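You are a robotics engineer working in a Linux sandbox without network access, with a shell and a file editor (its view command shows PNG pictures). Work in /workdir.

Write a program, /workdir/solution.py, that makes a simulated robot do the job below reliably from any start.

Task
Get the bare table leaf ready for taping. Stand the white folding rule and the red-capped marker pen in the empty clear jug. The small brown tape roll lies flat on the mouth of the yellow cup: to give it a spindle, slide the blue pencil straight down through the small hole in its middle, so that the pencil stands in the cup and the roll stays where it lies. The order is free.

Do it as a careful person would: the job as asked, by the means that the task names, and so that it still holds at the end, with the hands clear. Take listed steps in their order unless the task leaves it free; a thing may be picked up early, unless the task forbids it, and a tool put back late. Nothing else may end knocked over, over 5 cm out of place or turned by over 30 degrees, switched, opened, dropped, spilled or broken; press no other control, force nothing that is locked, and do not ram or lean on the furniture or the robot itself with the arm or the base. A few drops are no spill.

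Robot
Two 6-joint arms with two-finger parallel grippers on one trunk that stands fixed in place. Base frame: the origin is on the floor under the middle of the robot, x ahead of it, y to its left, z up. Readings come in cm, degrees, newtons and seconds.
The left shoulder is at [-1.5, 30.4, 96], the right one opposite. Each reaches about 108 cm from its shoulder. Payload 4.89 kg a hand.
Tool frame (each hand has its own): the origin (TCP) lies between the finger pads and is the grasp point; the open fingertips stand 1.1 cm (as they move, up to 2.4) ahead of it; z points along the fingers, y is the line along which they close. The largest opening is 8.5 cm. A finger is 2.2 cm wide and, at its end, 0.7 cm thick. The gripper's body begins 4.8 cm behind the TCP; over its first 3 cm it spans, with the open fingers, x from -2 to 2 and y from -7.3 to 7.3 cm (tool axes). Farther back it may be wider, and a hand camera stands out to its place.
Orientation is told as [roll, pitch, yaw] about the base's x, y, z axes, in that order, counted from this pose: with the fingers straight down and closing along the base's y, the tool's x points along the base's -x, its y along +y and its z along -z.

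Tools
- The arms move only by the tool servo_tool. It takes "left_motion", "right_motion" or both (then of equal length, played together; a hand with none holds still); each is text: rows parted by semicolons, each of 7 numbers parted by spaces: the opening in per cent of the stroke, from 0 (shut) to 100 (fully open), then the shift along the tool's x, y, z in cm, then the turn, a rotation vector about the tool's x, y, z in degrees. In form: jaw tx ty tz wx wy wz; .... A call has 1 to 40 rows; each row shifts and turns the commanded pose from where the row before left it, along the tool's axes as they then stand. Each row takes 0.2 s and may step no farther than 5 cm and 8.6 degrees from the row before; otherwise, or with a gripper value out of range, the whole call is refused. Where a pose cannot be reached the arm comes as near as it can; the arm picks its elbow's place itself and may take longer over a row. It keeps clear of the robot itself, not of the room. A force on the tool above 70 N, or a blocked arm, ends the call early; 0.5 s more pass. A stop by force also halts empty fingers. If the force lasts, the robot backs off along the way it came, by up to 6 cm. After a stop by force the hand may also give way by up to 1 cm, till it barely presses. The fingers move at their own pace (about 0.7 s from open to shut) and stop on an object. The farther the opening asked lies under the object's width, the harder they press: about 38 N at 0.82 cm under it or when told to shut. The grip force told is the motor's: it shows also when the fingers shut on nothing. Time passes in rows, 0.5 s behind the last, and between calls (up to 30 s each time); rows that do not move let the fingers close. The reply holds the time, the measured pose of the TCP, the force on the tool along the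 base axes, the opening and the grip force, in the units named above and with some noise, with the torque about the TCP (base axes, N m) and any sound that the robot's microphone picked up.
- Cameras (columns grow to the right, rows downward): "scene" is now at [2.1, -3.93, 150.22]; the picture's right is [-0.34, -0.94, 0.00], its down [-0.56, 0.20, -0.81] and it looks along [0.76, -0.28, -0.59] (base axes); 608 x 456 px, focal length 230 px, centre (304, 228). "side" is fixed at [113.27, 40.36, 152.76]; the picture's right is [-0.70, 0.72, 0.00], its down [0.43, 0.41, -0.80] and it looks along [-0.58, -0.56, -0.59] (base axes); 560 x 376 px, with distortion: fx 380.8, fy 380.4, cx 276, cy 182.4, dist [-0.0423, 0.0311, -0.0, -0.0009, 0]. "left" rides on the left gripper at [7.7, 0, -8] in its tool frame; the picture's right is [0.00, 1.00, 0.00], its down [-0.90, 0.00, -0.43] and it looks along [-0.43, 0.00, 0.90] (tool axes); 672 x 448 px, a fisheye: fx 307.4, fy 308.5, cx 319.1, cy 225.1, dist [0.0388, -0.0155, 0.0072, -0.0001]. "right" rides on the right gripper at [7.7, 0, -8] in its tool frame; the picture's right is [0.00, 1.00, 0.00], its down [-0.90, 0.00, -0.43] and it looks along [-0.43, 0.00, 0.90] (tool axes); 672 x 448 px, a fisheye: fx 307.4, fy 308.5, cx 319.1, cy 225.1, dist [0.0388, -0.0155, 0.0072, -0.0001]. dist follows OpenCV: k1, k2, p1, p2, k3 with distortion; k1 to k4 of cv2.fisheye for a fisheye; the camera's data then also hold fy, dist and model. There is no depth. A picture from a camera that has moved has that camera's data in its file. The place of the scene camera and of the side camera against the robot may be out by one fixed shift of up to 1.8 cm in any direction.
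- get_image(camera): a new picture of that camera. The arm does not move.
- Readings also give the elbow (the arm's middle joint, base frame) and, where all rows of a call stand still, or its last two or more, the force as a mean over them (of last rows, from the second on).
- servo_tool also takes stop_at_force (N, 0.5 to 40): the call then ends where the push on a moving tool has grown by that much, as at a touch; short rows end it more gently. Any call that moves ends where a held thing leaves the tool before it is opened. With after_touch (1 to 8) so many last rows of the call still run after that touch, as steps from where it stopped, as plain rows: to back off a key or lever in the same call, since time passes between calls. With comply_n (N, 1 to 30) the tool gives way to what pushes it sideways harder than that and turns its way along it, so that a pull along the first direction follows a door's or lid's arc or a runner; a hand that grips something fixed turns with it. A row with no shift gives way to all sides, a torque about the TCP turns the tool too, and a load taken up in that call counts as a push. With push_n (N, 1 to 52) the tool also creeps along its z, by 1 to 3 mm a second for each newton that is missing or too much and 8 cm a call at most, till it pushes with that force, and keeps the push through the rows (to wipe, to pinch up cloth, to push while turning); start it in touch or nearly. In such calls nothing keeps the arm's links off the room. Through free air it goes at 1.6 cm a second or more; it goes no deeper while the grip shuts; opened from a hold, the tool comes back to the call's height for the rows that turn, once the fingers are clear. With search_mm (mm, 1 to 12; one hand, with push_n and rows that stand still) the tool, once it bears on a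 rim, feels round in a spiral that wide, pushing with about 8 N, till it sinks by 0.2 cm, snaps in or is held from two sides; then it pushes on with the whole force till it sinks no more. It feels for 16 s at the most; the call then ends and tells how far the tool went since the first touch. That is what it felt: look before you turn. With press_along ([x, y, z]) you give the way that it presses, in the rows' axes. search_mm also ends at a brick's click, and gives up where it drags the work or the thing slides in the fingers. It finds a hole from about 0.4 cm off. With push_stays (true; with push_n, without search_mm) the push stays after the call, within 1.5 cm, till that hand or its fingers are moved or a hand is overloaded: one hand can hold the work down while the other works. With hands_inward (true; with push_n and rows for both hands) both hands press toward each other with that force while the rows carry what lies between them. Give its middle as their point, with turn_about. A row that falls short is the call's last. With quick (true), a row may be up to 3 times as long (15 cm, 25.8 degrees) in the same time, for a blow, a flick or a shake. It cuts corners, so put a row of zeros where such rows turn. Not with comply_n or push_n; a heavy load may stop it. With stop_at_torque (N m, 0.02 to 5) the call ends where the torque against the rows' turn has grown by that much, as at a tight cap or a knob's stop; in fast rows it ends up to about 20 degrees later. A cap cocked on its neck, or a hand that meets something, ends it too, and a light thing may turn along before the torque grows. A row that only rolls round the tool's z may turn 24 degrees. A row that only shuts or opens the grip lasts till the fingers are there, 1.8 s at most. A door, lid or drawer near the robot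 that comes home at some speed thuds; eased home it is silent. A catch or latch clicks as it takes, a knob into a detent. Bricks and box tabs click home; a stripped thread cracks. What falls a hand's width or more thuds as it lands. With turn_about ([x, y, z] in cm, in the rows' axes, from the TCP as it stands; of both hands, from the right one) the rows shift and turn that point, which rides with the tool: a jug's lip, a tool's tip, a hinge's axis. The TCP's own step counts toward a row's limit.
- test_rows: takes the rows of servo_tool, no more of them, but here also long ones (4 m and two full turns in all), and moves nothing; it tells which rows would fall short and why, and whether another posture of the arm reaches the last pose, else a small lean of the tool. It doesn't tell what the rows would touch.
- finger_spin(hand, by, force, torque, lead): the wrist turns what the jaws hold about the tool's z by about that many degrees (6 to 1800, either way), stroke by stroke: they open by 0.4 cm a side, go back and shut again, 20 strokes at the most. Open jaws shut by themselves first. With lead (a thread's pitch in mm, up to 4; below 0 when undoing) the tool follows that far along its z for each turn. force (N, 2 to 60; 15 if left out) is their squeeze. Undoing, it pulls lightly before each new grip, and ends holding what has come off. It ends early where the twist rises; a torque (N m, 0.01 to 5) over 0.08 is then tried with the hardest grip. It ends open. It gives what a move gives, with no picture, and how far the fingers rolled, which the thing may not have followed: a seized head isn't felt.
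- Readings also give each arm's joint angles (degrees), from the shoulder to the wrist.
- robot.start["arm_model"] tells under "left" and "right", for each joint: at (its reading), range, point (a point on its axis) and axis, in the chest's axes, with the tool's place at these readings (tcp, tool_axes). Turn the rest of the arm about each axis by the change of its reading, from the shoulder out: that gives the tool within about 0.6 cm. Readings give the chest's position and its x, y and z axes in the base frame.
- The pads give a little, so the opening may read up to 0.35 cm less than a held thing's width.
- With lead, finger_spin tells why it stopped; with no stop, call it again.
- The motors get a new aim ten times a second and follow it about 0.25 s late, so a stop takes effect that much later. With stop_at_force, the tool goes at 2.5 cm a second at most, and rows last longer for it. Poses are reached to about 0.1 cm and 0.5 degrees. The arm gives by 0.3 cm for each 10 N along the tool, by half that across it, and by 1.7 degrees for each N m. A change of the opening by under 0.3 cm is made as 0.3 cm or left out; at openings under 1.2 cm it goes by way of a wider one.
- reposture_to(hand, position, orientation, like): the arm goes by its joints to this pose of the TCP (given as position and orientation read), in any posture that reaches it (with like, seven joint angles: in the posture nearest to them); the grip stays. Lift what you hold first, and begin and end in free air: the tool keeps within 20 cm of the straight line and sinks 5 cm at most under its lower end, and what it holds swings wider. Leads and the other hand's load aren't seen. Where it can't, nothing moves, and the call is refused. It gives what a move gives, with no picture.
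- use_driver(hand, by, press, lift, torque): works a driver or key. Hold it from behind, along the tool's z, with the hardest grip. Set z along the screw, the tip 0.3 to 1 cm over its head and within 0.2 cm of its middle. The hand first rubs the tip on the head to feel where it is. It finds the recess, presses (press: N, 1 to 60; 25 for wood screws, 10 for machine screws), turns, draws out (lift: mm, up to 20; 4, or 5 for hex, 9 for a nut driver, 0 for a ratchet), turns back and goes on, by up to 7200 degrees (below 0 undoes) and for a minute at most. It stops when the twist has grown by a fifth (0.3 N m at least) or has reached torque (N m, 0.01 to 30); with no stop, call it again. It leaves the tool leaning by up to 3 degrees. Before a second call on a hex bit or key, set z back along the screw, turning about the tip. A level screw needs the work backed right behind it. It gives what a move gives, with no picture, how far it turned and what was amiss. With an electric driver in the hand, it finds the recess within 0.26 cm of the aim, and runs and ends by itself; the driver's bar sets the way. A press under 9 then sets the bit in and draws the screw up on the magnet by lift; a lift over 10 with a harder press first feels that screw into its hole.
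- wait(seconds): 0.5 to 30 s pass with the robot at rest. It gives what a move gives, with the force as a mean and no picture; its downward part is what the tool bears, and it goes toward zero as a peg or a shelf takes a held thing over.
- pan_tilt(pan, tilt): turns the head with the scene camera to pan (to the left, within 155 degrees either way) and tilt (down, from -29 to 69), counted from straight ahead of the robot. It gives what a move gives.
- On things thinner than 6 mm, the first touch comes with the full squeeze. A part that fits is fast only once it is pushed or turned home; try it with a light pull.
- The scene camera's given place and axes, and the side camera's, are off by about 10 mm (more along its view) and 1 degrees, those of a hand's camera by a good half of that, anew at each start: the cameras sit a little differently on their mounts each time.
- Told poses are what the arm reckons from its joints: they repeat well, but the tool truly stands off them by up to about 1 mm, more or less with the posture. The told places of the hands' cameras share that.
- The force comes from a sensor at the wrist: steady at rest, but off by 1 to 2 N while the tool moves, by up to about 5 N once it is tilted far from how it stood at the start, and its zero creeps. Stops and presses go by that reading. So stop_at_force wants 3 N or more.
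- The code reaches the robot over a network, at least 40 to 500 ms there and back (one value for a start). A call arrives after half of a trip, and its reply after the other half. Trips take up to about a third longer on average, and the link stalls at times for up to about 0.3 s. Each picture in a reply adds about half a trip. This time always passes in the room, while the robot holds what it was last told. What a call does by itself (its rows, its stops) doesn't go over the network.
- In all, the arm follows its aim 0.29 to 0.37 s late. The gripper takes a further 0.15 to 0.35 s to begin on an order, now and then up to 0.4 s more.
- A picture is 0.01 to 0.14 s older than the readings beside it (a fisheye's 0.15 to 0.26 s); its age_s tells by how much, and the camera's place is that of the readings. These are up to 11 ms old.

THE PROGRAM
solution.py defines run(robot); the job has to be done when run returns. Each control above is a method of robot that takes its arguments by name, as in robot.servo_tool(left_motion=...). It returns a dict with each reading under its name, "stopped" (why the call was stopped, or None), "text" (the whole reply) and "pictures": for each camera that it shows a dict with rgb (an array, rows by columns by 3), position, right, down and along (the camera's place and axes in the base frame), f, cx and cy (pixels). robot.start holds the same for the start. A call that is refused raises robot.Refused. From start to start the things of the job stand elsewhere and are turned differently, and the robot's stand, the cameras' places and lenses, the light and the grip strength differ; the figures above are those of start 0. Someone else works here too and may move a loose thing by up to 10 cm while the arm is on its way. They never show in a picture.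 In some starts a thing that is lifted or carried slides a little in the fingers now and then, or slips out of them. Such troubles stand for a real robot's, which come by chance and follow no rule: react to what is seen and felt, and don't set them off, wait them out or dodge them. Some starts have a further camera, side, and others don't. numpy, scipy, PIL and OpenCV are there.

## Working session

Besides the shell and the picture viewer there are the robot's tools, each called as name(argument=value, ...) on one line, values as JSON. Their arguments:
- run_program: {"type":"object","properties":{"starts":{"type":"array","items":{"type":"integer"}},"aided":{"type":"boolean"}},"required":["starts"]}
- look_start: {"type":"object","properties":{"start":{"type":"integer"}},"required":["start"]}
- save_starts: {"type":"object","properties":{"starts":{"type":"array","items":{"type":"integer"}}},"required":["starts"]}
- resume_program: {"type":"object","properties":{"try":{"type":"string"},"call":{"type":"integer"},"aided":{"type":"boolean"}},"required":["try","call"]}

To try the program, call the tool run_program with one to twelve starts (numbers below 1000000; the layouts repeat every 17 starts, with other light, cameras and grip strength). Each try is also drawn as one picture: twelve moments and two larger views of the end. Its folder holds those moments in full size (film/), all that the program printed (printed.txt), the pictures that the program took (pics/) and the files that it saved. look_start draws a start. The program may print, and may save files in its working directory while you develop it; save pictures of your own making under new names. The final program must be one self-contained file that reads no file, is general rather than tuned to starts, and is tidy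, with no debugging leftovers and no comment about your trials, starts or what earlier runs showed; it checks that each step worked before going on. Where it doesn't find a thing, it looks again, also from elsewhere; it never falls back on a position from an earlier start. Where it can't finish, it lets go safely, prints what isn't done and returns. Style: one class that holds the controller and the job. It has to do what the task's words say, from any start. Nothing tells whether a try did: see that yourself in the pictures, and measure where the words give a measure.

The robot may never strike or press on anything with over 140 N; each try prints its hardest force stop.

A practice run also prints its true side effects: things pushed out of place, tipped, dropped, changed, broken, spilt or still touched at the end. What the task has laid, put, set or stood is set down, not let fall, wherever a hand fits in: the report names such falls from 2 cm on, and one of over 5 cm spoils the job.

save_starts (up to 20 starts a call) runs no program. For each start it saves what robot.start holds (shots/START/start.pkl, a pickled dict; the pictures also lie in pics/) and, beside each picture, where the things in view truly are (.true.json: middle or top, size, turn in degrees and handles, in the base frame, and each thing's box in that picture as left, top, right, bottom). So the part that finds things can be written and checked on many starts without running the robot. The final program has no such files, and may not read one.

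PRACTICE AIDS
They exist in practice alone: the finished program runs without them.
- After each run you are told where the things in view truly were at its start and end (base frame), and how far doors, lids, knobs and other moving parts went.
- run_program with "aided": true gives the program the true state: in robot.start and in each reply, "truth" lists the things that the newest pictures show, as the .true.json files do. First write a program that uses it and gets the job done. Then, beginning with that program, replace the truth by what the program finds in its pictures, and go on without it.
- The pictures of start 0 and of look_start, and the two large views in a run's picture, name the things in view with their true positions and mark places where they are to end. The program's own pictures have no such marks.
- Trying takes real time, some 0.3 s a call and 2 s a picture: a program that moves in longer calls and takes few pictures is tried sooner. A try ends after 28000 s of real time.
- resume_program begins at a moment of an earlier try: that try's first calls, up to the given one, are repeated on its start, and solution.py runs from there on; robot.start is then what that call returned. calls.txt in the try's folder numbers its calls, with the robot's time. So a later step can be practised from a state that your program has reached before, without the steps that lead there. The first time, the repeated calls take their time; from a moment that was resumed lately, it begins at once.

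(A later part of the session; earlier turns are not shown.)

```bash
cd /workdir; cat src/c_motion.py src/d_route.py
```

```text
    # ------------------------------------------------------------------ arms

    def read_arm(self, hand):
        """Link lengths and joint limits of one arm, from the robot's own model."""
        model = self.robot.start["arm_model"][hand]
        chest = np.array(self.robot.start["chest position"])
        point, axis = np.array(model["point"]) + chest, np.array(model["axis"])
        across = lambda v: np.linalg.norm(np.cross(v, axis[1]))
        wrist = point[5] + axis[5] * dot(point[6] - point[5], axis[5])
        limits = np.delete(np.array(model["range"], float), 2, 0) + [2.5, -2.5]
        limits[2, 0] = 20.0                  # short of a stretched elbow
        limits[4] = [18.0, 162.0]            # short of a wrist whose axes line up
        return SimpleNamespace(
            base=point[0], upper=across(point[3] - point[1]), fore=across(point[4] - point[3]),
            offset=dot(point[5] - point[0], axis[1]), neck=np.linalg.norm(wrist - point[5]),
            tool=np.linalg.norm(model["tcp"] + chest - wrist), limits=limits)

    def forward(self, hand, joints):
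        """TCP, tool axes and the balls of the arm's links at these joint angles."""
        arm, s = self.arms[hand], SIDE[hand]
        q = np.moveaxis(np.radians(joints), -1, 0)[..., None]
        ahead = np.cos(q[0]) * X + s * np.sin(q[0]) * Y
        across = np.cross(Z, ahead)
        elbow = arm.base + arm.upper * (np.sin(q[1]) * ahead + np.cos(q[1]) * Z)
        knuckle = elbow + arm.fore * (np.sin(q[1] + q[2]) * ahead + np.cos(q[1] + q[2]) * Z)
        pitch = q[1] + q[2] - q[3]
        neck = np.cos(pitch) * ahead - np.sin(pitch) * Z
        out = arm.offset * across
        wrist = knuckle + out + arm.neck * neck
        z = np.sin(q[4]) * np.cross(across, neck) + s * np.cos(q[4]) * across
        x = -np.cos(q[5]) * neck - s * np.sin(q[5]) * np.cross(z, neck)
        links = np.concatenate([
            balls_along((arm.base + elbow) / 2 + out, elbow + out, 7.0, 3),
            balls_along(elbow, knuckle, 5.8, 8),
            balls_along(knuckle - 0.15 * out, knuckle + 0.5 * out, 5.4, 2),
            balls_along(knuckle + out - 2 * neck, wrist - 3 * neck, 5.4, 3),
            balls_along(wrist - 2.5 * z, wrist + 5 * z, 5.2, 3)], -2)
        return wrist + arm.tool * z, np.stack([x, np.cross(z, x), z], -1), links

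    def inverse(self, hand, position, axes):
        """Joint angles (elbow up) for these poses; NaN where the arm cannot take one."""
        arm, s = self.arms[hand], SIDE[hand]
        x, z = axes[..., 0], axes[..., 2]
        wrist = position - arm.tool * z - arm.base
        with np.errstate(invalid="ignore"):
            swing = bearing(wrist) - np.degrees(np.arcsin(arm.offset / np.hypot(wrist[..., 0], wrist[..., 1])))
            ahead = heading(swing)
            across = np.cross(Z, ahead)
            neck = unit(np.cross(z, across))
            knuckle = wrist - arm.neck * neck
            far, high = dot(knuckle, ahead), knuckle[..., 2]
            bend = np.arccos((far ** 2 + high ** 2 - arm.upper ** 2 - arm.fore ** 2) / (2 * arm.upper * arm.fore))
            lift = np.arctan2(far, high) - np.arctan2(arm.fore * np.sin(bend), arm.upper + arm.fore * np.cos(bend))
            pitch = np.arctan2(-neck[..., 2], dot(neck, ahead))
            joints = np.degrees(np.stack([
                s * np.radians(swing), lift, bend, lift + bend - pitch, np.arccos(s * dot(z, across)),
                np.arctan2(-s * dot(x, np.cross(z, neck)), -dot(x, neck))], -1))
            allowed = np.all((joints >= arm.limits[:, 0]) & (joints <= arm.limits[:, 1]), -1)
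        return np.where(allowed[..., None], joints, np.nan)

    def pose(self, hand):
        return np.array(self.state[hand + "_position"]), tool_axes(*self.state[hand + "_orientation"])

    def joints(self, hand):
        return np.delete(np.array(self.state[hand + "_joint angles"], float), 2)

    def opening(self, hand):
        return self.state[hand + "_gripper_width"]

    def carries(self, hand):
        return self.held is not None and self.held.hand == hand

    def load(self, hand):
        """The balls of what a hand holds, in its tool frame."""
        return rod_balls(self.held.name, self.held.rod) if self.carries(hand) else None

    def body(self, hand, joints, opening):
        """All balls of a hand and its arm."""
        position, axes, links = self.forward(hand, joints)
        return np.concatenate([placed(hand_balls(opening), position, axes), links], -2)

    # ------------------------------------------------------------------ keeping clear

    def thing_gaps(self, balls, without=()):
        """For each ball, its gap to the nearest thing on the table."""
        height = balls[..., 2] - self.top
        gap = np.full(height.shape, 99.0)
        for name, thing in self.things.items():
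            if name in without:
                continue
            out = np.hypot(balls[..., 0] - thing.at[0], balls[..., 1] - thing.at[1])
            if name == "cup":
                side = np.hypot(np.maximum(out - CUP.radius, 0), np.maximum(height - ROLL.bottom, 0))
                roll = np.hypot(np.maximum(out - ROLL.radius, 0), height - np.clip(height, ROLL.bottom, ROLL.top))
                gap = np.minimum(gap, np.minimum(side, roll) - balls[..., 3])
            elif name == "jug":
                level = np.clip(height, 0, JUG.height)
                wall = JUG.foot + (JUG.rim - JUG.foot) * level / JUG.height - JUG.wall / 2
                gap = np.minimum(gap, np.hypot(out - wall, height - level) - JUG.wall / 2 - balls[..., 3])
                gap = np.minimum(gap, ball_gaps(balls, self.handle_balls(thing)))
            else:
                gap = np.minimum(gap, ball_gaps(balls, rod_balls(name, thing)))
        return gap

    @staticmethod
    def handle_balls(jug):
        """The jug's handle and spout."""
        out, sides = heading(jug.handle), 0.6 * heading(jug.handle + np.array([-90, 90]))
        bend = jug.at + sides + JUG.handle * out + 12.5 * Z
        rows = [balls_along(bend, bend - 9 * Z, 1.0, 7), balls_along(bend + 0.8 * Z, bend + 0.8 * Z - 2.4 * out, 1.0, 3)]
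        return np.vstack([*np.concatenate(rows, 1), [*jug.at + (JUG.height - 0.8) * Z - (JUG.rim + 0.6) * out, 0.8]])

    def room(self, hand, joints, opening, load=None, without=(), at_table=False, parked=False):
        """The least gap that the arm and its load leave at each of these postures; -99 where there is none.

        With at_table, the pads and the load are allowed down to the table, and the rest 1 cm nearer to it.
        With parked, the other arm is taken to be at home.
        """
        valid = ~np.isnan(joints).any(-1)
        least = np.full(valid.shape, -99.0)
        if valid.any():
            position, axes, links = self.forward(hand, joints[valid])
            balls = np.concatenate([placed(hand_balls(opening), position, axes), links], -2)
            table = (balls[..., 2] - balls[..., 3] - self.top)[:, 12 if at_table else 0:].min(-1) + at_table
            if load is not None:
                carried = placed(load, position, axes)
                balls = np.concatenate([balls, carried], -2)
                if not at_table:
                    table = np.minimum(table, (carried[..., 2] - carried[..., 3] - self.top).min(-1))
            arm = ball_gaps(balls, self.other_arm(hand, parked)).min(-1) - 2.5
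            least[valid] = np.minimum(np.minimum(table, arm), self.thing_gaps(balls, without).min(-1))
        return least

    def route(self, hand, start, goal, opening, parked=False):
        """A clear way between two postures, as low and direct as may be: TCP positions and axes, or None."""
        ends, load = np.array([start, goal]), self.load(hand)
        (a, b), _, _ = self.forward(hand, ends)
        at_ends = self.room(hand, ends, opening, load, parked=parked).min() - 0.2
        if at_ends < -1.0:
            return None
        ways = [((a + b) / 2, (a + b) / 2, 0.5)]
        for lift in (0, 4, 8, 13, 19, 26):
            for pull in (0, 0.2, 0.45):
                c, d = (np.append(p[:2] + pull * (self.home(hand)[:2] - p[:2]), max(a[2], b[2]) + lift) for p in (a, b))
                ways.append((c, d, 0.2))
        t, best, best_room = np.linspace(0, 1, 61), None, min(0.9, at_ends)
        for c, d, part in ways:
            position = np.stack([np.interp(t, [0, part - 1e-6, 1 - part, 1], column) for column in zip(a, c, d, b)], -1)
            for first, last in ((0, 1), (0.2, 0.8), (0.1, 0.45), (0.55, 0.9)):
                share = np.clip((t - first) / (last - first), 0, 1)[:, None]
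                axes = self.forward(hand, start + share * (goal - start))[1]
                joints = self.inverse(hand, position[1:], axes[1:])
                if np.all(np.abs(np.diff(np.vstack([start, joints]), axis=0)) < 25):
                    room = self.room(hand, joints, opening, load, parked=parked).min()
                    if room >= min(2.5, at_ends):
                        return position, axes
                    if room > best_room + 0.1:
                        best, best_room = (position, axes), room
        return best

    def way_to(self, hand, goal):
        """route from where the arm is to a posture."""
        opening = max(self.opening(hand), self.jaws[hand])
        return None if np.isnan(goal).any() else self.route(hand, self.joints(hand), goal, opening)

    @staticmethod
    def home(hand):
        return np.array([48.0, -46.0 * SIDE[hand], 122.0])

    # ------------------------------------------------------------------ moving

    def servo(self, hand, rows, **options):
        text = "; ".join(" ".join(f"{v:.4f}" for v in [100 * self.jaws[hand] / STROKE, *row]) for row in rows)
        self.state = self.robot.servo_tool(**{hand + "_motion": text}, **options)
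        return self.state["stopped"]

    def follow(self, hand, positions, axes, pace=3.5, **options):
        """Run through these poses at pace cm (or twice as many degrees) a row; tells why it stopped, if it did."""
        here, facing = self.pose(hand)
        positions = np.vstack([here, positions])
        turns = Rotation.from_matrix(np.concatenate([facing[None], np.reshape(axes, (-1, 3, 3))]))
        steps = np.maximum(np.linalg.norm(np.diff(positions, axis=0), axis=1),
                           np.degrees((turns[:-1].inv() * turns[1:]).magnitude()) / 2)
        gone = np.concatenate([[0], np.cumsum(steps + 1e-6)])
        count = int(np.ceil(gone[-1] / pace))
        marks = np.cumsum(np.concatenate([[0, 0.4], np.ones(count), [0.4]]) if count > 2 else [0] + [1] * count)
        marks = np.minimum(marks / marks[-1] * gone[-1], gone[-1])[1:]
        aims = zip(np.stack([np.interp(marks, gone, positions[:, k]) for k in range(3)], -1),
                   Slerp(gone, turns)(marks).as_matrix())
        aims = list(aims)
        for first in range(0, len(aims), 40):
            here, facing = self.pose(hand)
            rows = []
            for position, new in aims[first:first + 40]:
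                rows.append([*facing.T @ (position - here), *Rotation.from_matrix(facing.T @ new).as_rotvec(degrees=True)])
                here, facing = position, new
            stopped = self.servo(hand, rows, **options)
            if stopped:
                return stopped
            if np.linalg.norm(self.pose(hand)[0] - here) > 1.0:
                return "fell short"
        return None

    def glide(self, hand, position, axes, pace=2.0):
        """Go straight to a pose."""
        stopped = self.follow(hand, position, axes, pace)
        if stopped:
            raise Setback(f"the {hand} hand stopped: {stopped}")

    def travel(self, hand, position, axes):
        """Go to a pose by a clear way."""
        here, facing = self.pose(hand)
        if np.linalg.norm(position - here) < 1.2 and np.trace(facing.T @ axes) > 2.98:
            return self.glide(hand, position, axes)
        way = self.way_to(hand, self.inverse(hand, position, axes))
        if way is None:
            raise Setback(f"no clear way for the {hand} hand")
        self.glide(hand, np.vstack([way[0][1:-1], position]), np.concatenate([way[1][1:-1], axes[None]]),
                   2.5 if self.carries(hand) else 3.5)

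    def set_jaws(self, hand, opening):
        self.jaws[hand] = opening
        self.servo(hand, np.zeros((6, 6)))
```

```bash
cd /workdir; cat src/g_plan.py
```

```text
    # ------------------------------------------------------------------ planning

    @staticmethod
    def thickness(name, rod):
        """What the fingers span when they take a lying rod."""
        return RODS[name].height if np.abs(rod.across[..., 2]).max() > 0.7 else RODS[name].width

    def grasp_pose(self, name, rod, grip):
        """The tool's pose that takes a lying rod, grip.inset from its tail (grip.end -1) or head (1)."""
        shape, way = RODS[name], -grip.end * rod.along
        cos, sin = np.cos(np.radians(grip.tilt)), np.sin(np.radians(grip.tilt))
        x, z = cos * way + sin * Z, sin * way - cos * Z
        corner = rod.at * (X + Y) + way * (grip.inset - shape.length / 2) + (self.top + shape.hover) * Z
        position = corner + PAD_HALF_WIDTH * x - fingertip(self.thickness(name, rod)) * z
        return position, np.stack([x, np.cross(z, x), z], -1)

    def rate(self, hand, positions, axes, opening, least, ample, **options):
        """Marks (0 to 1.5) for ways (option, step) by the room and the joint travel that they leave; -9 below least."""
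        joints = self.inverse(hand, positions, np.broadcast_to(axes[..., None, :, :], positions.shape + (3,)))
        joints[np.isnan(joints).any((-1, -2)) | np.any(np.abs(np.diff(joints, axis=-2)) > 60, (-1, -2))] = np.nan
        room = self.room(hand, joints, opening, at_table=True, parked=True, **options).min(-1)
        limits = self.arms[hand].limits
        spare = np.nan_to_num(np.minimum(joints - limits[:, 0], limits[:, 1] - joints).min((-1, -2)))
        return np.where(room >= least, np.minimum(room / ample, 1) + np.minimum(spare / 40, 0.5), -9.0)

    def rate_grasp(self, name, rod, grip, height, least):
        """rate for taking a lying rod and lifting it to a height."""
        position, axes = self.grasp_pose(name, rod, grip)
        return self.rate(grip.hand, position[..., None, :] + np.arange(0, height, 2.5)[:, None] * Z, axes,
                         self.thickness(name, rod) + JAW_PLAY, least, 2.6, without=(name,))

    def can_approach(self, name, rod, grip):
        """Whether the hand has a clear way from home to above its grasp."""
        position, axes = self.grasp_pose(name, rod, grip)
        ends = self.inverse(grip.hand, np.array([self.home(grip.hand), position + HOVER * Z]), np.array([FINGERS_DOWN, axes]))
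        return bool(self.route(grip.hand, *ends, self.thickness(name, rod) + JAW_PLAY + 0.2, parked=True))

    @staticmethod
    def free_end(name, hold):
        """The far end of a held rod and the way to it, in the tool frame."""
        way = hold.along * np.sign(dot(hold.at, hold.along))
        return hold.at + way * RODS[name].length / 2, way

    def stand_options(self, hand, name, hold):
        """Ways to stand a held rod in its vessel, best first.

        Each has the tool's axes and its places with the rod above the mouth and down in the vessel.
        """
        shape = RODS[name]
        if name == "pencil":
            leans = [(0, 0, 0)]
        else:
            sides = (150, 180, 210) if shape.round else (90, 180, 270)
            leans = [(side, lean, out) for side in sides for lean in (5, 10, 15) for out in (3.8, 3.2)]
        side, lean, out, spin = np.array([(*lean, spin) for lean in leans for spin in range(0, 360, 15)], float).T
        tip, way = self.free_end(name, hold)
        back, toward = unit(np.cross(way, Y)) * -1, heading(spin + side)
        upright = np.stack([np.broadcast_to(-Z, toward.shape), heading(spin), heading(spin - 90)], -1)
        axes = turn(np.cross(Z, toward), lean) @ upright @ np.array([way, back, np.cross(way, back)])
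        if name == "pencil":
            corner = np.array([PAD_HALF_WIDTH, 0, fingertip(shape.width)])
            foot = self.things["cup"].at + (ROLL.top + ROLL_GAP - max(dot(tip - corner, way), 0)) * Z
            mouth, spared = ROLL.top + 1.2, ("cup", name)
        else:
            rise = np.minimum(shape.length * np.cos(np.radians(lean)), JUG.height - JUG.floor)
            foot = self.things["jug"].at + JUG.floor * Z + toward * (out - rise * np.tan(np.radians(lean)))[:, None]
            mouth, spared = JUG.height + 2.5, (name,)
        down = foot - axes @ tip
        above = down + (self.top + mouth - foot[..., 2:]) * Z
        options = dict(opening=self.thickness_held(name, hold) + 1.4, load=rod_balls(name, hold))
        entry = self.rate(hand, np.stack([down, (down + above) / 2, above], 1), axes, least=0.25, ample=1.0, without=spared, **options)
        approach = self.rate(hand, np.stack([above + Z, above + 3 * Z], 1), axes, least=0.8, ample=2.0, without=(name,), **options)
        leave = self.rate(hand, np.stack([down - far * axes[..., 2] for far in (3, BACK_OFF)], 1), axes,
                          options["opening"], least=0.4, ample=1.0, without=(name,))
        marks = np.min([entry, approach, leave], 0) + 0.2 * (out - 3.8 * (out > 0)) - 0.01 * np.abs(lean - 10 * (out > 0))
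        marks -= 0.15 * (not shape.round) * (np.abs(dot(axes @ hold.across, toward)) < 0.7)
        return [SimpleNamespace(mark=marks[k], axes=axes[k], above=above[k], down=down[k])
                for k in np.argsort(-marks) if marks[k] > -1]

    @staticmethod
    def thickness_held(name, hold):
        return RODS[name].width if abs(hold.across[1]) > 0.7 else RODS[name].height

    def standing_grips(self, name, rod):
        """The grips with which the rod could be stood in its vessel, each with a mark for that."""
        grips = []
        for hand in SIDE:
            for rank, tilt in enumerate(RODS[name].tilts):
                grip = SimpleNamespace(hand=hand, end=-1, tilt=tilt, inset=RODS[name].overhang)
                stands = self.stand_options(hand, name, in_tool(rod, *self.grasp_pose(name, rod, grip)))
                if stands:
                    grip.mark = stands[min(4, len(stands) - 1)].mark - 0.3 * (len(stands) < 5) - 0.1 * rank
                    grips += [grip] if name == "pencil" else [grip, SimpleNamespace(**{**vars(grip), "end": 1})]
        return grips

    def choose_grasp(self, name):
        """The best grip for a lying rod, and where the rod has to be laid with it first, if anywhere."""
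        rod, shape = self.things[name], RODS[name]
        grips = self.standing_grips(name, rod)
        marks = [self.rate_grasp(name, rod, grip, CLEAR, 1.4) + grip.mark for grip in grips]
        lifted = rod_balls(name, rod) + np.arange(0, CLEAR, 2.0)[:, None, None] * np.append(Z, 0)
        if self.thing_gaps(lifted, (name,)).min() > 0.8:
            for grip in (grips[k] for k in np.argsort(marks)[::-1] if marks[k] > 0):
                if self.can_approach(name, rod, grip):
                    return grip, None

        aims = [self.things["jug"].at, self.things["cup"].at, self.middle]
        goals = [rod.at + unit(aim - rod.at) * far for aim in aims for far in np.arange(0, np.linalg.norm(aim - rod.at), 6.0)]
        places = np.array([(*goal[:2], angle) for goal in goals for angle in range(0, 360, 30)])
        laid = self.lying(name, places, self.thickness(name, rod) > shape.width)
        after = np.max([self.rate_grasp(name, laid, grip, CLEAR, 1.8) + grip.mark for grip in grips]
                       + [np.full(len(places), -9.0)], 0)
        after -= 0.02 * np.linalg.norm(laid.at - rod.at, axis=-1) + 0.05 * np.arccos(np.clip(laid.along @ rod.along, -1, 1))
        after[self.thing_gaps(rod_balls(name, laid), (name,)).min(-1) < 3.5] = -99.0
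        moves = []
        for hand, end, tilt, inset in product(SIDE, (-1, 1), (0, 25, 50), (shape.length / 2 - PAD_HALF_WIDTH, 2.2)):
            grip = SimpleNamespace(hand=hand, end=end, tilt=tilt, inset=inset)
            mark = self.rate_grasp(name, rod, grip, HOVER + 1, 0.3)
            if mark > 0:
                marks = after + np.minimum(mark, self.rate_grasp(name, laid, grip, HOVER + 1, 1.0))
                moves.append((marks.max() - 0.004 * tilt - 0.3 * (inset < 3), grip, marks.argmax()))
        for mark, grip, best in sorted(moves, key=lambda move: -move[0]):
            if mark > -3 and self.can_approach(name, rod, grip):
                return grip, rod_pose(laid.at[best], laid.along[best], laid.across[best])
        raise Setback(f"no hand can take the {name} where it lies")
```

```bash
cd /workdir; cat src/h_handle.py src/z_run.py
```

```text
    # ------------------------------------------------------------------ looking round

    def go_home(self, hand):
        position, axes = self.pose(hand)
        if np.linalg.norm(position - self.home(hand)) > 2 or np.trace(axes @ FINGERS_DOWN) < 2.9:
            self.travel(hand, self.home(hand), FINGERS_DOWN)

    def look_from(self, hand, poses):
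        """A list with the picture from the first of these poses that the hand can go to; empty if there is none."""
        if self.carries(OTHER[hand]):
            return []
        self.go_home(OTHER[hand])
        if not self.carries(hand):
            self.jaws[hand] = STROKE
        for position, axes in poses:
            goal = self.inverse(hand, position, axes)
            if self.room(hand, goal, self.jaws[hand], self.load(hand)) > 2 and self.way_to(hand, goal):
                self.travel(hand, position, axes)
                return [self.look(hand)]
        return []

    def viewpoints(self, point, yaw):
        """Poses at this yaw from which a hand's camera looks down on a place; a held rod is kept beside it."""
        ahead, aside = heading(yaw), heading(yaw + 90) * np.sign(dot(heading(yaw + 90), self.middle - point))
        for side, pitch, back in ((1, 0, 0), (1, 18, 0), (-1, 0, 0), (-1, 18, 0), (1, 36, 9), (-1, 36, 9)):
            axes, shift = tool_axes(0, -pitch, yaw), 32 * Z - 5 * ahead
            if self.held:
                shift = 11 * side * aside + (CLEAR - dot(axes[2], self.free_end(self.held.name, self.held.rod)[0])) * Z
            yield point * (X + Y) + self.top * Z + shift - back * ahead, axes

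    def look_down_on(self, point, yaws=ROUND_YAWS, count=2):
        """Up to count pictures of a place on the table, with the hand at these yaws."""
        hand, views = self.held.hand if self.held else "left" if point[1] > 0 else "right", []
        for yaw in yaws:
            if len(views) < count:
                views += self.look_from(hand, self.viewpoints(point, yaw))
        return views

    def survey(self):
        """Look over the whole table with both hands, each time from a little elsewhere, and find what is on it."""
        shift, self.surveys = 3 * heading(130.0 * self.surveys) * (self.surveys > 0), self.surveys + 1
        views = [view for hand, s in SIDE.items() for position, angles in SURVEY
                 for view in self.look_from(hand, [(np.multiply(position, (1, -s, 1)) + shift,
                                                    tool_axes(*np.multiply(angles, (-s, 1, -s))))])]
        if self.middle is None and not self.calibrate(views):
            raise Setback("the hand cameras could not be calibrated")
        for name in ("jug", "cup", *RODS):
            if name not in self.done:
                self.find(name, views)

    def confirm(self, name, views):
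        """Whether a thing has stayed in its place. If these views do not show it there, further ones settle where it is."""
        if views and self.still_there(name, views):
            return True
        last = self.things[name].at
        views = self.look_down_on(last) + views
        if views and self.still_there(name, views):
            return True
        if not (views and self.find(name, views, self.area_round(last, 26 if name in RODS else 15))):
            raise self.lose(name, "is not where it was")
        for rod in self.done:
            if VESSEL[rod] == name == "jug" and not self.find_standing(rod, views):
                self.things[rod].at = self.things[rod].at + self.things[name].at - last
        return False

    def lose(self, name, how):
        """Forget a thing's pose, and give the setback that tells of it."""
        self.lost[name] = self.things.pop(name).at
        return Setback(f"the {name} {how}")

    def locate(self, name):
        """Find a rod: near the place where it went missing, in its vessel, or anywhere on the table."""
        if name in self.lost:
            point = self.lost.pop(name)
            views = self.look_down_on(point)
            if views and self.find(name, views, self.area_round(point, 26)):
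                return
        if not (VESSEL[name] in self.things and self.in_place(name)):
            self.survey()

    # ------------------------------------------------------------------ handling

    def lower(self, hand, position, axes, feel=0.0, force=5.0):
        """Go down to a pose, the last stretch creeping to feel beyond it; tells how far short a touch ended it."""
        way = unit(position - self.pose(hand)[0])
        stopped = self.follow(hand, position - feel * way, axes, 0.5, stop_at_force=force)
        if feel and not stopped:
            stopped = self.follow(hand, position + feel * way, axes, 0.07, stop_at_force=3.0)
        return dot(position - self.pose(hand)[0], way), stopped

    def rise(self, hand, height):
        """Go straight up to this height above the table, or as far as the arm can."""
        position, axes = self.pose(hand)
        steps = position + np.arange(0.5, self.top + height - position[2], 0.5)[:, None] * Z
        joints = self.inverse(hand, steps, np.broadcast_to(axes, (len(steps), 3, 3)))
        steps = steps[np.isfinite(joints.sum(-1).cumsum())]
        if len(steps):
            self.glide(hand, steps[-1], axes, 1.5)

    def hover_over(self, name, grip):
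        """Bring the open fingers to just above their grasp."""
        opening = self.thickness(name, self.things[name]) + JAW_PLAY
        self.go_home(OTHER[grip.hand])
        if self.jaws[grip.hand] != opening:
            self.set_jaws(grip.hand, opening)
        position, axes = self.grasp_pose(name, self.things[name], grip)
        self.travel(grip.hand, position + HOVER * Z, axes)

    def take(self, name, grip):
        """Grasp a lying rod; False if it no longer lies as planned."""
        hand, shape, thickness = grip.hand, RODS[name], self.thickness(name, self.things[name])
        self.hover_over(name, grip)
        if not self.confirm(name, [self.look(hand)]):
            return False
        self.hover_over(name, grip)
        position, axes = self.grasp_pose(name, self.things[name], grip)
        self.glide(hand, position + (shape.height + 1) * Z, axes, 1.5)
        short, touched = self.lower(hand, position, axes, feel=0.5 * (shape.hover < 0.15))
        if short > 0.6:
            raise self.lose(name, "could not be reached: the fingers met something")
        if shape.hover < 0.15:
            self.glide(hand, position + (short + shape.hover if touched else 0) * Z, axes)
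        self.set_jaws(hand, 0.0)
        if abs(self.opening(hand) - thickness) > 0.45:
            raise self.lose(name, "is not between the fingers")
        hold = in_tool(self.things.pop(name), *self.pose(hand))
        self.held = SimpleNamespace(hand=hand, name=name, origin=self.pose(hand), first=None,
                                    rod=rod_pose(hold.at * (X + Z), unit(hold.along * (X + Z)), hold.across))
        self.look(hand)
        return True

    def grip_lost(self):
        return self.opening(self.held.hand) < RODS[self.held.name].width - 0.5

    def check_hold(self, view):
        """Note how the rod sits in the fingers in this picture."""
        if self.grip_lost():
            raise Setback(f"the {self.held.name} has slipped out")
        rod, grade = self.find_held_rule(view) if self.held.name == "rule" else self.find_held(view)
        if grade >= LEAST_MATCH["held"]:
            self.held.rod = rod

    def let_go(self):
        """Open the fingers and draw them back."""
        held, self.held = self.held, None
        position, axes = self.pose(held.hand)
        self.things[held.name] = in_base(held.rod, position, axes)
        self.set_jaws(held.hand, self.opening(held.hand) + 1.6)
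        self.glide(held.hand, position - BACK_OFF * axes[:, 2], axes, 0.8)

    def lay(self, position, axes):
        """Set the held rod down on the table, with the hand at this pose."""
        hand, name = self.held.hand, self.held.name
        self.travel(hand, position + 4 * Z, axes)
        self.lower(hand, position, axes, feel=0.3)
        if self.grip_lost():
            raise Setback(f"the {name} has slipped out")
        self.let_go()
        rod = self.things[name]
        self.things[name] = self.lying(name, np.append(rod.at[:2], bearing(rod.along)), abs(rod.across[2]) > 0.7)

    def pick(self, name):
        """Take a rod by an end, first laying it better where that is needed."""
        for _ in range(6):
            grip, place = self.choose_grasp(name)
            if self.take(name, grip):
                if place is None:
                    self.rise(grip.hand, CLEAR)
                    self.look(grip.hand)
                    return
                self.rise(grip.hand, 6.0)
                self.lay(*self.grasp_pose(name, place, grip))
        raise Setback(f"the {name} could not be taken")

    def near_stands(self, reluctance):
        """The ways to stand the held rod, best first, with a mark off for each degree that a joint has to turn."""
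        hand = self.held.hand
        options = self.stand_options(hand, self.held.name, self.held.rod)
        if not options:
            raise Setback(f"there is no way to stand the {self.held.name} as it is held")
        for option in options:
            option.joints = self.inverse(hand, option.above, option.axes)
            option.mark -= reluctance * np.abs(option.joints - self.joints(hand)).max()
        return sorted(options, key=lambda option: -option.mark)[:12]

    def line_up(self, sure):
        """Bring the held rod over its vessel by sight; returns the pose to lower it to, or None if the vessel is gone."""
        hand, name = self.held.hand, self.held.name
        vessel = self.things[VESSEL[name]]
        for reluctance in (0.002, 0.02, 0.02, 0.02, 0.02):
            option = next((option for option in self.near_stands(reluctance) if self.way_to(hand, option.joints)), None)
            if option is None:
                break
            self.travel(hand, option.above, option.axes)
            tip, place = self.free_end(name, self.held.rod)[0], vessel.at
            view = self.look(hand)
            if sure and name != "pencil" or name == "rule":      # the rule's length puts the jug out of the picture
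                pass
            elif not self.still_there(VESSEL[name], [view]):
                return None
            off = option.axes @ (self.free_end(name, self.held.rod)[0] - tip) - (vessel.at - place)
            if np.linalg.norm(off[:2]) < (0.15 if name == "pencil" else 0.6):
                return option.down - off * (X + Y), option.axes
        raise Setback(f"the {name} could not be lined up")

    def stand(self):
        """Carry the held rod to its vessel, lower it in and let go."""
        hand, name = self.held.hand, self.held.name
        vessel = VESSEL[name]
        for again in range(5):
            yaw = bearing(-self.near_stands(0.001)[0].axes[:, 0])
            views = self.look_down_on(self.things[vessel].at, yaw * np.array([1, 0.7, 0.3, 0]), 1)
            sure = bool(views) and self.confirm(vessel, views) and again > 0
            down = self.line_up(sure)
            if down is not None:
                above = self.pose(hand)
                short, _ = self.lower(hand, *down, feel=0.0 if name == "pencil" else 0.6, force=3.5)
                view = self.look(hand)
                if short < 1.6 and (self.still_there(vessel, [view], 2.5) or sure or name == "pencil"):
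                    return self.let_go()
                self.glide(hand, *above, 1.0)
        raise Setback(f"the {name} would not go into the {vessel}")

    # ------------------------------------------------------------------ the job

    def in_place(self, name):
        """Look from above whether a rod stands in its vessel."""
        vessel = VESSEL[name]
        views = self.look_down_on(self.things[vessel].at, count=3)
        self.confirm(vessel, views)
        if self.see_pencil_in_roll(views) if name == "pencil" else self.find_standing(name, views):
            self.done.add(name)
            if name == "pencil":
                self.things.pop(name, None)
        return name in self.done

    def clear_hands(self):
        """Put back what is still held, and raise the open hands."""
        if self.held and not self.grip_lost():
            self.rise(self.held.hand, self.pose(self.held.hand)[0][2] - self.top + 3)
            self.lay(*self.held.origin)
        if self.held:
            self.lost[self.held.name] = in_base(self.held.rod, *self.pose(self.held.hand)).at
            self.held = None
        for hand in SIDE:
            if self.jaws[hand] == 0:
                self.set_jaws(hand, min(self.opening(hand) + JAW_PLAY, STROKE))
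            self.rise(hand, CLEAR)

    def put_in(self, name):
        """One attempt to get a rod from wherever it is into its vessel."""
        self.clear_hands()
        if not {"jug", "cup"} <= self.things.keys():
            self.survey()
        elif name not in self.things:
            self.locate(name)
        if name in self.done:
            return
        for thing in ("jug", "cup", name):
            if thing not in self.things:
                raise Setback(f"the {thing} is nowhere to be seen")
        self.pick(name)
        self.stand()
        if not self.in_place(name):
            raise self.lose(name, f"does not show in the {VESSEL[name]}")

    def attempt(self, step, *arguments):
        """Run a step; tells whether it went through."""
        try:
            step(*arguments)
            return True
        except (Setback, self.robot.Refused) as setback:
            print(f"Setback: {setback}.")
            return False

    def run(self):
        for name in RODS:
            most_surveys = self.surveys + 4
            for _ in range(ATTEMPTS):
                if name not in self.done and self.surveys < most_surveys:
                    self.attempt(self.put_in, name)
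        any(self.attempt(self.clear_hands) for _ in range(3))
        for hand in SIDE:
            self.attempt(self.go_home, hand)
        for name in RODS.keys() - self.done:
            print(f"Not done: the {name} does not stand in the {VESSEL[name]}.")


def run(robot):
    LeafJob(robot).run()
```

```bash
cd /workdir; cat src/b2_cam.py src/b3_outline.py src/e_calib.py
```

```text
def camera_frame(view, mount=None):
    """Place and axes of a picture's camera: as told, then corrected by the mount's shift and turn."""
    mount = view.mount if mount is None else mount
    return (view.told_at + view.told_axes @ mount[:3],
            view.told_axes @ Rotation.from_rotvec(mount[3:], degrees=True).as_matrix())


def lens_gain(view, angle):
    k, a2 = view.dist, angle * angle
    return 1 + a2 * (k[0] + a2 * (k[1] + a2 * (k[2] + a2 * k[3])))


def project(view, points):
    """Pixels (column, row) at which a hand camera shows these points."""
    origin, axes = camera_frame(view)
    v = (points - origin) @ axes
    off_axis = np.hypot(v[..., 0], v[..., 1]) + 1e-9
    angle = np.minimum(np.arctan2(off_axis, v[..., 2]), 1.5)
    return view.centre + view.focal * v[..., :2] * (angle * lens_gain(view, angle) / off_axis)[..., None]


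def lens_rays(view, pixels):
    """Lines of sight of these pixels, in the camera's axes."""
    flat = (pixels - view.centre) / view.focal
    angle = drawn = np.linalg.norm(flat, axis=-1, keepdims=True) + 1e-12
    for _ in range(6):
        angle = drawn / lens_gain(view, angle)
    return np.concatenate([flat / drawn * np.sin(angle), np.cos(angle)], -1)


def sample(view, pixels):
    """Log colours that a picture shows at these pixels (shape kept), and whether each is in free sight."""
    flat = pixels.reshape(-1, 2).astype(np.float32)
    flat = np.concatenate([flat, np.zeros((-len(flat) % 1024, 2), np.float32)]).reshape(-1, 1024, 2)
    count, shape = pixels.size // 2, pixels.shape[:-1]
    colours = cv2.remap(view.colours, flat, None, cv2.INTER_LINEAR, borderMode=cv2.BORDER_REPLICATE)
    free = cv2.remap(view.free, flat, None, cv2.INTER_NEAREST)
    return colours.reshape(-1, 3)[:count].reshape(*shape, 3), free.ravel()[:count].reshape(shape) > 0


def hide(view, balls, margin):
    """Mask the part of a picture that these balls cover."""
    origin, axes = camera_frame(view)
    away = np.linalg.norm(balls[:, :3] - origin, axis=1)
    limit = np.sqrt(np.maximum(1 - ((balls[:, 3] + margin) / away) ** 2, 0))
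    hidden = np.any(view.rays @ (unit(balls[:, :3] - origin) @ axes).T > limit, -1).astype(np.uint8)
    hidden = cv2.morphologyEx(hidden, cv2.MORPH_CLOSE, np.ones((7, 7), np.uint8))
    view.free &= cv2.resize(1 - hidden, view.free.shape[::-1], interpolation=cv2.INTER_NEAREST)


def grid(x0, x1, y0, y1, step, z):
    """Points of a level plane: rows go along x, columns along y."""
    x, y = np.meshgrid(np.arange(x0, x1, step), np.arange(y0, y1, step), indexing="ij")
    return np.stack([x, y, np.full_like(x, z)], -1)


def blur(image, sigma):
    return cv2.GaussianBlur(image, (0, 0), sigma)


def peak_offset(scores, i, j):
    """Sub-cell offset of a peak in a 2-D score, or None where the peak is no sharp one."""
    if not (0 < i < scores.shape[0] - 1 and 0 < j < scores.shape[1] - 1):
        return None
    s = scores[i - 1:i + 2, j - 1:j + 2].astype(float)
    mixed = (s[2, 2] + s[0, 0] - s[2, 0] - s[0, 2]) / 4
    curve = np.array([[s[2, 1] + s[0, 1] - 2 * s[1, 1], mixed], [mixed, s[1, 2] + s[1, 0] - 2 * s[1, 1]]])
    if np.linalg.eigvalsh(curve)[1] > -0.02:
        return None
    return -np.linalg.solve(curve, [(s[2, 1] - s[0, 1]) / 2, (s[1, 2] - s[1, 0]) / 2])


def telling(step):
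    """Weights on log colours that answer 1.5 to this step in colour, and little to light and shade."""
    weights = step - 0.7 * np.mean(step, -1, keepdims=True)
    return 1.5 * weights / dot(weights, step)[..., None]


def edge_match(view, points, inward, colours, counts=1.0, reaches=SHARP):
    """For the points of outlines (..., point, 3): how clearly a picture steps in colour there, and whether it shows them.

    inward leads to the side that the colour weights favour.
    """
    pixels = project(view, points)
    normal = unit(project(view, points + 0.01 * inward) - pixels)
    shades, free = sample(view, pixels + np.multiply.outer([reaches, np.negative(reaches)], normal))
    seen = free.all((0, 1)) * counts
    return np.stack([np.tanh(dot(shades[0] - shades[1], colours)).mean(0) * seen, seen])


def across_sight(view, points, tangents, toward):
    """Unit vectors square to the line of sight and to an outline, on the side that toward gives."""
    normal = unit(np.cross(tangents, points - camera_frame(view)[0]))
    return normal * np.sign(dot(normal, toward))[..., None]


def rod_match(view, name, rod, held=False):
    """edge_match of a rod's two sides and of the ends of its bands, for any number of poses."""
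    shape = RODS[name]
    middle, along, across = (v[..., None, :] for v in (rod.at, rod.along, rod.across))
    sight = middle - camera_frame(view)[0]
    side = unit(np.cross(along, sight))
    facing = np.cross(along, side)

    def outermost(way):
        if shape.round:
            return way * shape.width / 2
        return sum(v * size / 2 * np.sign(dot(way, v))[..., None]
                   for v, size in ((across, shape.width), (np.cross(along, across), shape.height)))

    marks, colours = np.array(shape.marks), np.array([WOOD, *shape.colours, WOOD])
    if held:                                 # the pencil's tail then lies in the fingers' shade
        marks, colours = marks[shape.shaded:], colours[shape.shaded:]
    stations = np.arange(marks[0] + 0.4, marks[-1] - 0.2, 0.7)
    side_colours, ring_colours = telling(colours[np.searchsorted(marks, stations)]), telling(np.diff(colours, axis=0))
    stations, rings = middle + stations[:, None] * along, middle + marks[:, None] * along
    forward = across_sight(view, rings, side, along)
    end_in_sight = (np.abs(marks) > shape.length / 2 - 0.1) & (dot(facing, forward) * marks < 0)
    rings = rings + np.where(end_in_sight, -1, 1)[..., None] * facing * dot(facing, outermost(facing))[..., None]
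    closer = facing * shape.width / 2 / np.abs(dot(sight, facing))[..., None]
    sideways = np.broadcast_to(side, stations.shape)
    points = [stations + outermost(closer + side), stations + outermost(closer - side)]
    points += [rings + share * shape.width * side for share in (-0.2, 0, 0.2)]
    return edge_match(view, np.concatenate(points, -2), np.concatenate([-sideways, sideways] + [forward] * 3, -2),
                      np.concatenate([side_colours] * 2 + [ring_colours] * 3),
                      np.repeat([1.0, 3.0 if held else 1.0], [2 * len(side_colours), 3 * len(marks)]))


def rule_print(view, rod, beyond):
    """A strip of the print on the nearer half of a held rule, going so far beyond that half at both ends."""
    shape, way = RODS["rule"], rod.along * np.sign(dot(rod.at, rod.along))
    face = rod.at + np.cross(Y, way) * (shape.height if abs(rod.across[1]) > 0.7 else shape.width) / 2
    stations = np.arange(-10.0 - beyond, 3.0 + beyond, PRINT_STEP)[:, None, None]
    position, axes = view.tool
    points = position + (face + stations * way + np.linspace(-0.6, 0.6, 9)[:, None] * Y) @ axes.T
    shades = sample(view, project(view, points))[0].mean(-1)
    return cv2.blur(shades, (1, 3)) - cv2.blur(shades, (1, 21))


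def flank_match(view, foot, radii, heights, colour):
    """edge_match of the two flanks of an upright round body that has these radii at these heights."""
    away = (camera_frame(view)[0] - foot)[..., None, :]
    slope = (radii[-1] - radii[0]) / (heights[-1] - heights[0])
    share = (radii[0] + slope * (away[..., 2] - heights[0])) / np.hypot(away[..., 0], away[..., 1])
    spread = np.degrees(np.arccos(np.minimum(share, 1)))
    parts = []
    for out in (heading(bearing(away) + spread), heading(bearing(away) - spread)):
        points = foot[..., None, :] + radii[:, None] * out + heights[:, None] * Z
        parts.append(edge_match(view, points, across_sight(view, points, Z + slope * out, -out), colour, share < 1, SOFT))
    return np.concatenate(parts, -1)


def jug_match(view, foot, handle=None):
    """edge_match of the clear jug, with its spout and handle if their bearing is given."""
    bearings, rise = np.arange(0, 360, 10.0), np.linspace(0.1, 0.8, 14)
    parts = [flank_match(view, foot, JUG.foot + (JUG.rim - JUG.foot) * rise, JUG.height * rise, GLASS_EDGE)]
    out, foot = heading(bearings), foot[..., None, :]
    wall = (JUG.rim - JUG.foot) * out + JUG.height * Z
    base = foot + JUG.foot * out
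    rim = base + wall
    if handle is not None:
        handle = np.asarray(handle)[..., None]
        rim = rim + out * JUG.spout * np.exp(-(((bearings - handle) % 360 - 180) / 22) ** 2)[..., None]
        reach, height = np.array([(r, 13.2) for r in (6.6, 7.4, 8.2, 9)] + [(JUG.handle, z) for z in range(4, 13, 2)]).T
        spine = foot + reach[:, None] * heading(handle) + height[:, None] * Z
        for side in (heading(handle + 90), heading(handle - 90)):
            normal = across_sight(view, spine, np.where(height[:, None] > 13, heading(handle), Z), side)
            points = spine + normal * (0.5 + 0.8 * dot(normal, side)[..., None])
            parts.append(edge_match(view, points, -normal, GLASS_EDGE, reaches=SOFT))
    for circle, way in ((base, 1), (rim, -1)):
        inward = across_sight(view, circle, np.cross(Z, out), -out)
        outermost = way * dot(inward, wall)[..., None] > 0
        parts.append(edge_match(view, circle, inward, np.where(outermost, GLASS_EDGE, GLASS), reaches=SOFT))
    return np.concatenate(parts, -1)


def core_match(view, middle):
    """edge_match of the dark core of the tape roll."""
    out = heading(np.arange(0, 360, 12.0))
    return edge_match(view, middle[..., None, :] + ROLL.core * out, -out, telling(CORE))


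def cup_match(view, foot):
    """edge_match of the yellow cup's flanks and of the roll's core above it."""
    rise = np.linspace(0.05, 0.35, 5)
    flanks = flank_match(view, foot, CUP.foot + (CUP.radius - CUP.foot) * rise, ROLL.bottom * rise, telling(YELLOW))
    below_roll = unit(camera_frame(view)[0] - foot)[..., 2:] > 0.92
    return np.concatenate([flanks * ~below_roll, core_match(view, foot + ROLL.top * Z)], -1)


def quality(match, views, parameters):
    """How well one set of parameters matches the views: 1 at best, None where too little of the outline shows.

    The weakest stretches of the outline count for half, so that a match in part does not pass.
    """
    score, seen = sum(match(view, np.array([parameters], float)) for view in views)[:, 0]
    shares = score[seen > 0] / seen[seen > 0]
    if len(shares) < 20:
        return None
    stretches = np.convolve(shares, np.ones(6) / 6, "valid")
    return (shares.mean() + np.sort(stretches)[:len(stretches) // 4].mean()) / 2


def best_fit(match, views, start, spread, tries=100, cost=lambda tried: 0):
    """The parameters near start that match the views best for their cost, and the quality of that match."""
    random = np.random.default_rng(0)
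    best, scatter = np.asarray(start, float), np.diag(np.square(spread))
    for _ in range(3 + 2 * len(best)):
        tried = np.vstack([best, random.multivariate_normal(best, scatter, tries)])
        elite = tried[np.argsort(cost(tried) - sum(match(view, tried)[0].sum(-1) for view in views))[:tries // 10]]
        best, scatter = elite[0], 0.25 * scatter + 0.6 * (elite - elite[0]).T @ (elite - elite[0]) / len(elite)
    return best, quality(match, views, best) or 0.0


def peaks(scores, count, apart):
    """Cells of the highest scores of a map, at least so many cells apart."""
    scores, found = scores.astype(np.float32), []
    for _ in range(count):
        i, j = np.unravel_index(scores.argmax(), scores.shape)
        found.append((i, j))
        cv2.circle(scores, (int(j), int(i)), int(apart), -1e9, -1)
    return found

    # ------------------------------------------------------------------ pictures and calibration

    def look(self, hand):
        """A new picture of a hand's camera, with the parts that the robot itself hides masked."""
        self.state = self.robot.wait(seconds=0.5)
        picture = self.robot.get_image(camera=hand)["pictures"][hand]
        u, _, vt = np.linalg.svd(np.column_stack([picture["right"], picture["down"], picture["along"]]))
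        view = SimpleNamespace(
            hand=hand, told_at=np.array(picture["position"], float), told_axes=u @ vt, mount=self.mounts[hand],
            centre=np.array([picture["cx"], picture["cy"]]), focal=np.array([picture["f"], picture["fy"]]),
            dist=picture["dist"], colours=np.log(picture["rgb"].astype(np.float32) + 12), tool=self.pose(hand))
        rows, columns = view.colours.shape[:2]
        view.rays = lens_rays(view, np.stack(np.meshgrid(np.arange(0.5, columns, 2), np.arange(0.5, rows, 2)), -1))
        view.free = cv2.resize(np.uint8(view.rays[..., 2] > np.cos(np.radians(61))), (columns, rows))
        if self.carries(hand):
            self.check_hold(view)
            hide(view, placed(self.load(hand), *view.tool), 0.15)
        hide(view, placed(hand_balls(self.opening(hand))[:32], *view.tool), 0.25 if view.mount.any() else 0.7)
        hide(view, self.other_arm(hand), 0.8)
        return view

    def other_arm(self, hand, parked=False):
        other = OTHER[hand]
        joints = self.inverse(other, self.home(other), FINGERS_DOWN) if parked else self.joints(other)
        return self.body(other, joints, self.opening(other))

    def match_grain(self, views):
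        """Lines of sight (spot, view, 3; zero where unseen) of spots on the table that several views show."""
        step, half, reach = 0.2, 12, 10
        plane = grid(*TABLE_AREA, step, self.top)
        grains, frees = [], []
        for view in views:
            colours, free = sample(view, project(view, plane))
            down = plane - camera_frame(view)[0]
            free &= np.hypot(down[..., 0], down[..., 1]) < -1.5 * down[..., 2]
            grains.append(blur(colours.mean(-1), 1) - blur(colours.mean(-1), 5))
            frees.append(cv2.erode(free.astype(np.uint8), np.ones((2 * (half + reach) + 1,) * 2, np.uint8), borderValue=0))
        spots, unused, span = [], np.ones_like(frees[0]), half + reach
        for first, grain in enumerate(grains):
            corners = cv2.goodFeaturesToTrack(grain, 150, 0.0005, 14, mask=frees[first] * unused, blockSize=13)
            for j, i in [] if corners is None else corners[:, 0].astype(int):
                patch = grain[i - half:i + half + 1, j - half:j + half + 1]
                rays = np.zeros((len(views), 3))
                for k, view in enumerate(views):
                    if frees[k][i, j]:
                        window = grains[k][i - span:i + span + 1, j - span:j + span + 1]
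                        scores = cv2.matchTemplate(window, patch, cv2.TM_CCOEFF_NORMED)
                        best = np.unravel_index(scores.argmax(), scores.shape)
                        offset = peak_offset(scores, *best) if scores.max() > 0.75 else None
                        if offset is not None:
                            point = plane[i, j] + np.append((best + offset - reach) * step, 0)
                            rays[k] = lens_rays(view, project(view, point))
                if np.count_nonzero(rays[:, 2]) >= 3:
                    spots.append(rays)
                    cv2.circle(unused, (int(j), int(i)), 12, 0, -1)
        return np.array(spots).reshape(-1, len(views), 3)

    def calibrate(self, views):
        """Find how the hand cameras truly sit, and the table's height, from the grain seen in these views."""
        rays = self.match_grain(views)
        seen = rays[..., 2] > 0
        if min(seen[:, [view.hand == hand for view in views]].any(1).sum() for hand in SIDE) < 30:
            return False

        def meet(mounts):
            frames = [camera_frame(view, mounts[:6] if view.hand == "left" else mounts[6:]) for view in views]
            origins, axes = (np.array(part) for part in zip(*frames))
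            sight = np.einsum("vab,svb->sva", axes, rays)
            across = (np.eye(3) - sight[..., :, None] * sight[..., None, :]) * seen[..., None, None]
            points = np.linalg.solve(across.sum(1), np.einsum("svab,vb->sa", across, origins)[..., None])[..., 0]
            return points, np.einsum("svab,svb->sva", across, unit(points[:, None] - origins)) * views[0].focal[0]

        fit = least_squares(lambda mounts: np.append(meet(mounts)[1][seen], 0.3 * mounts),
                            np.append(self.mounts["left"], self.mounts["right"]), loss="cauchy", f_scale=0.4)
        points, misses = meet(fit.x)
        points = points[np.linalg.norm(misses, axis=-1).max(1) < 1.0]
        heights = points[:, 2]
        if len(heights) < 60:
            return False
        self.mounts["left"][:], self.mounts["right"][:] = fit.x[:6], fit.x[6:]
        self.top = np.median(heights[heights < np.percentile(heights, 70)])
        self.middle = np.median(points[np.abs(heights - self.top) < 0.25], 0)
        return True
```

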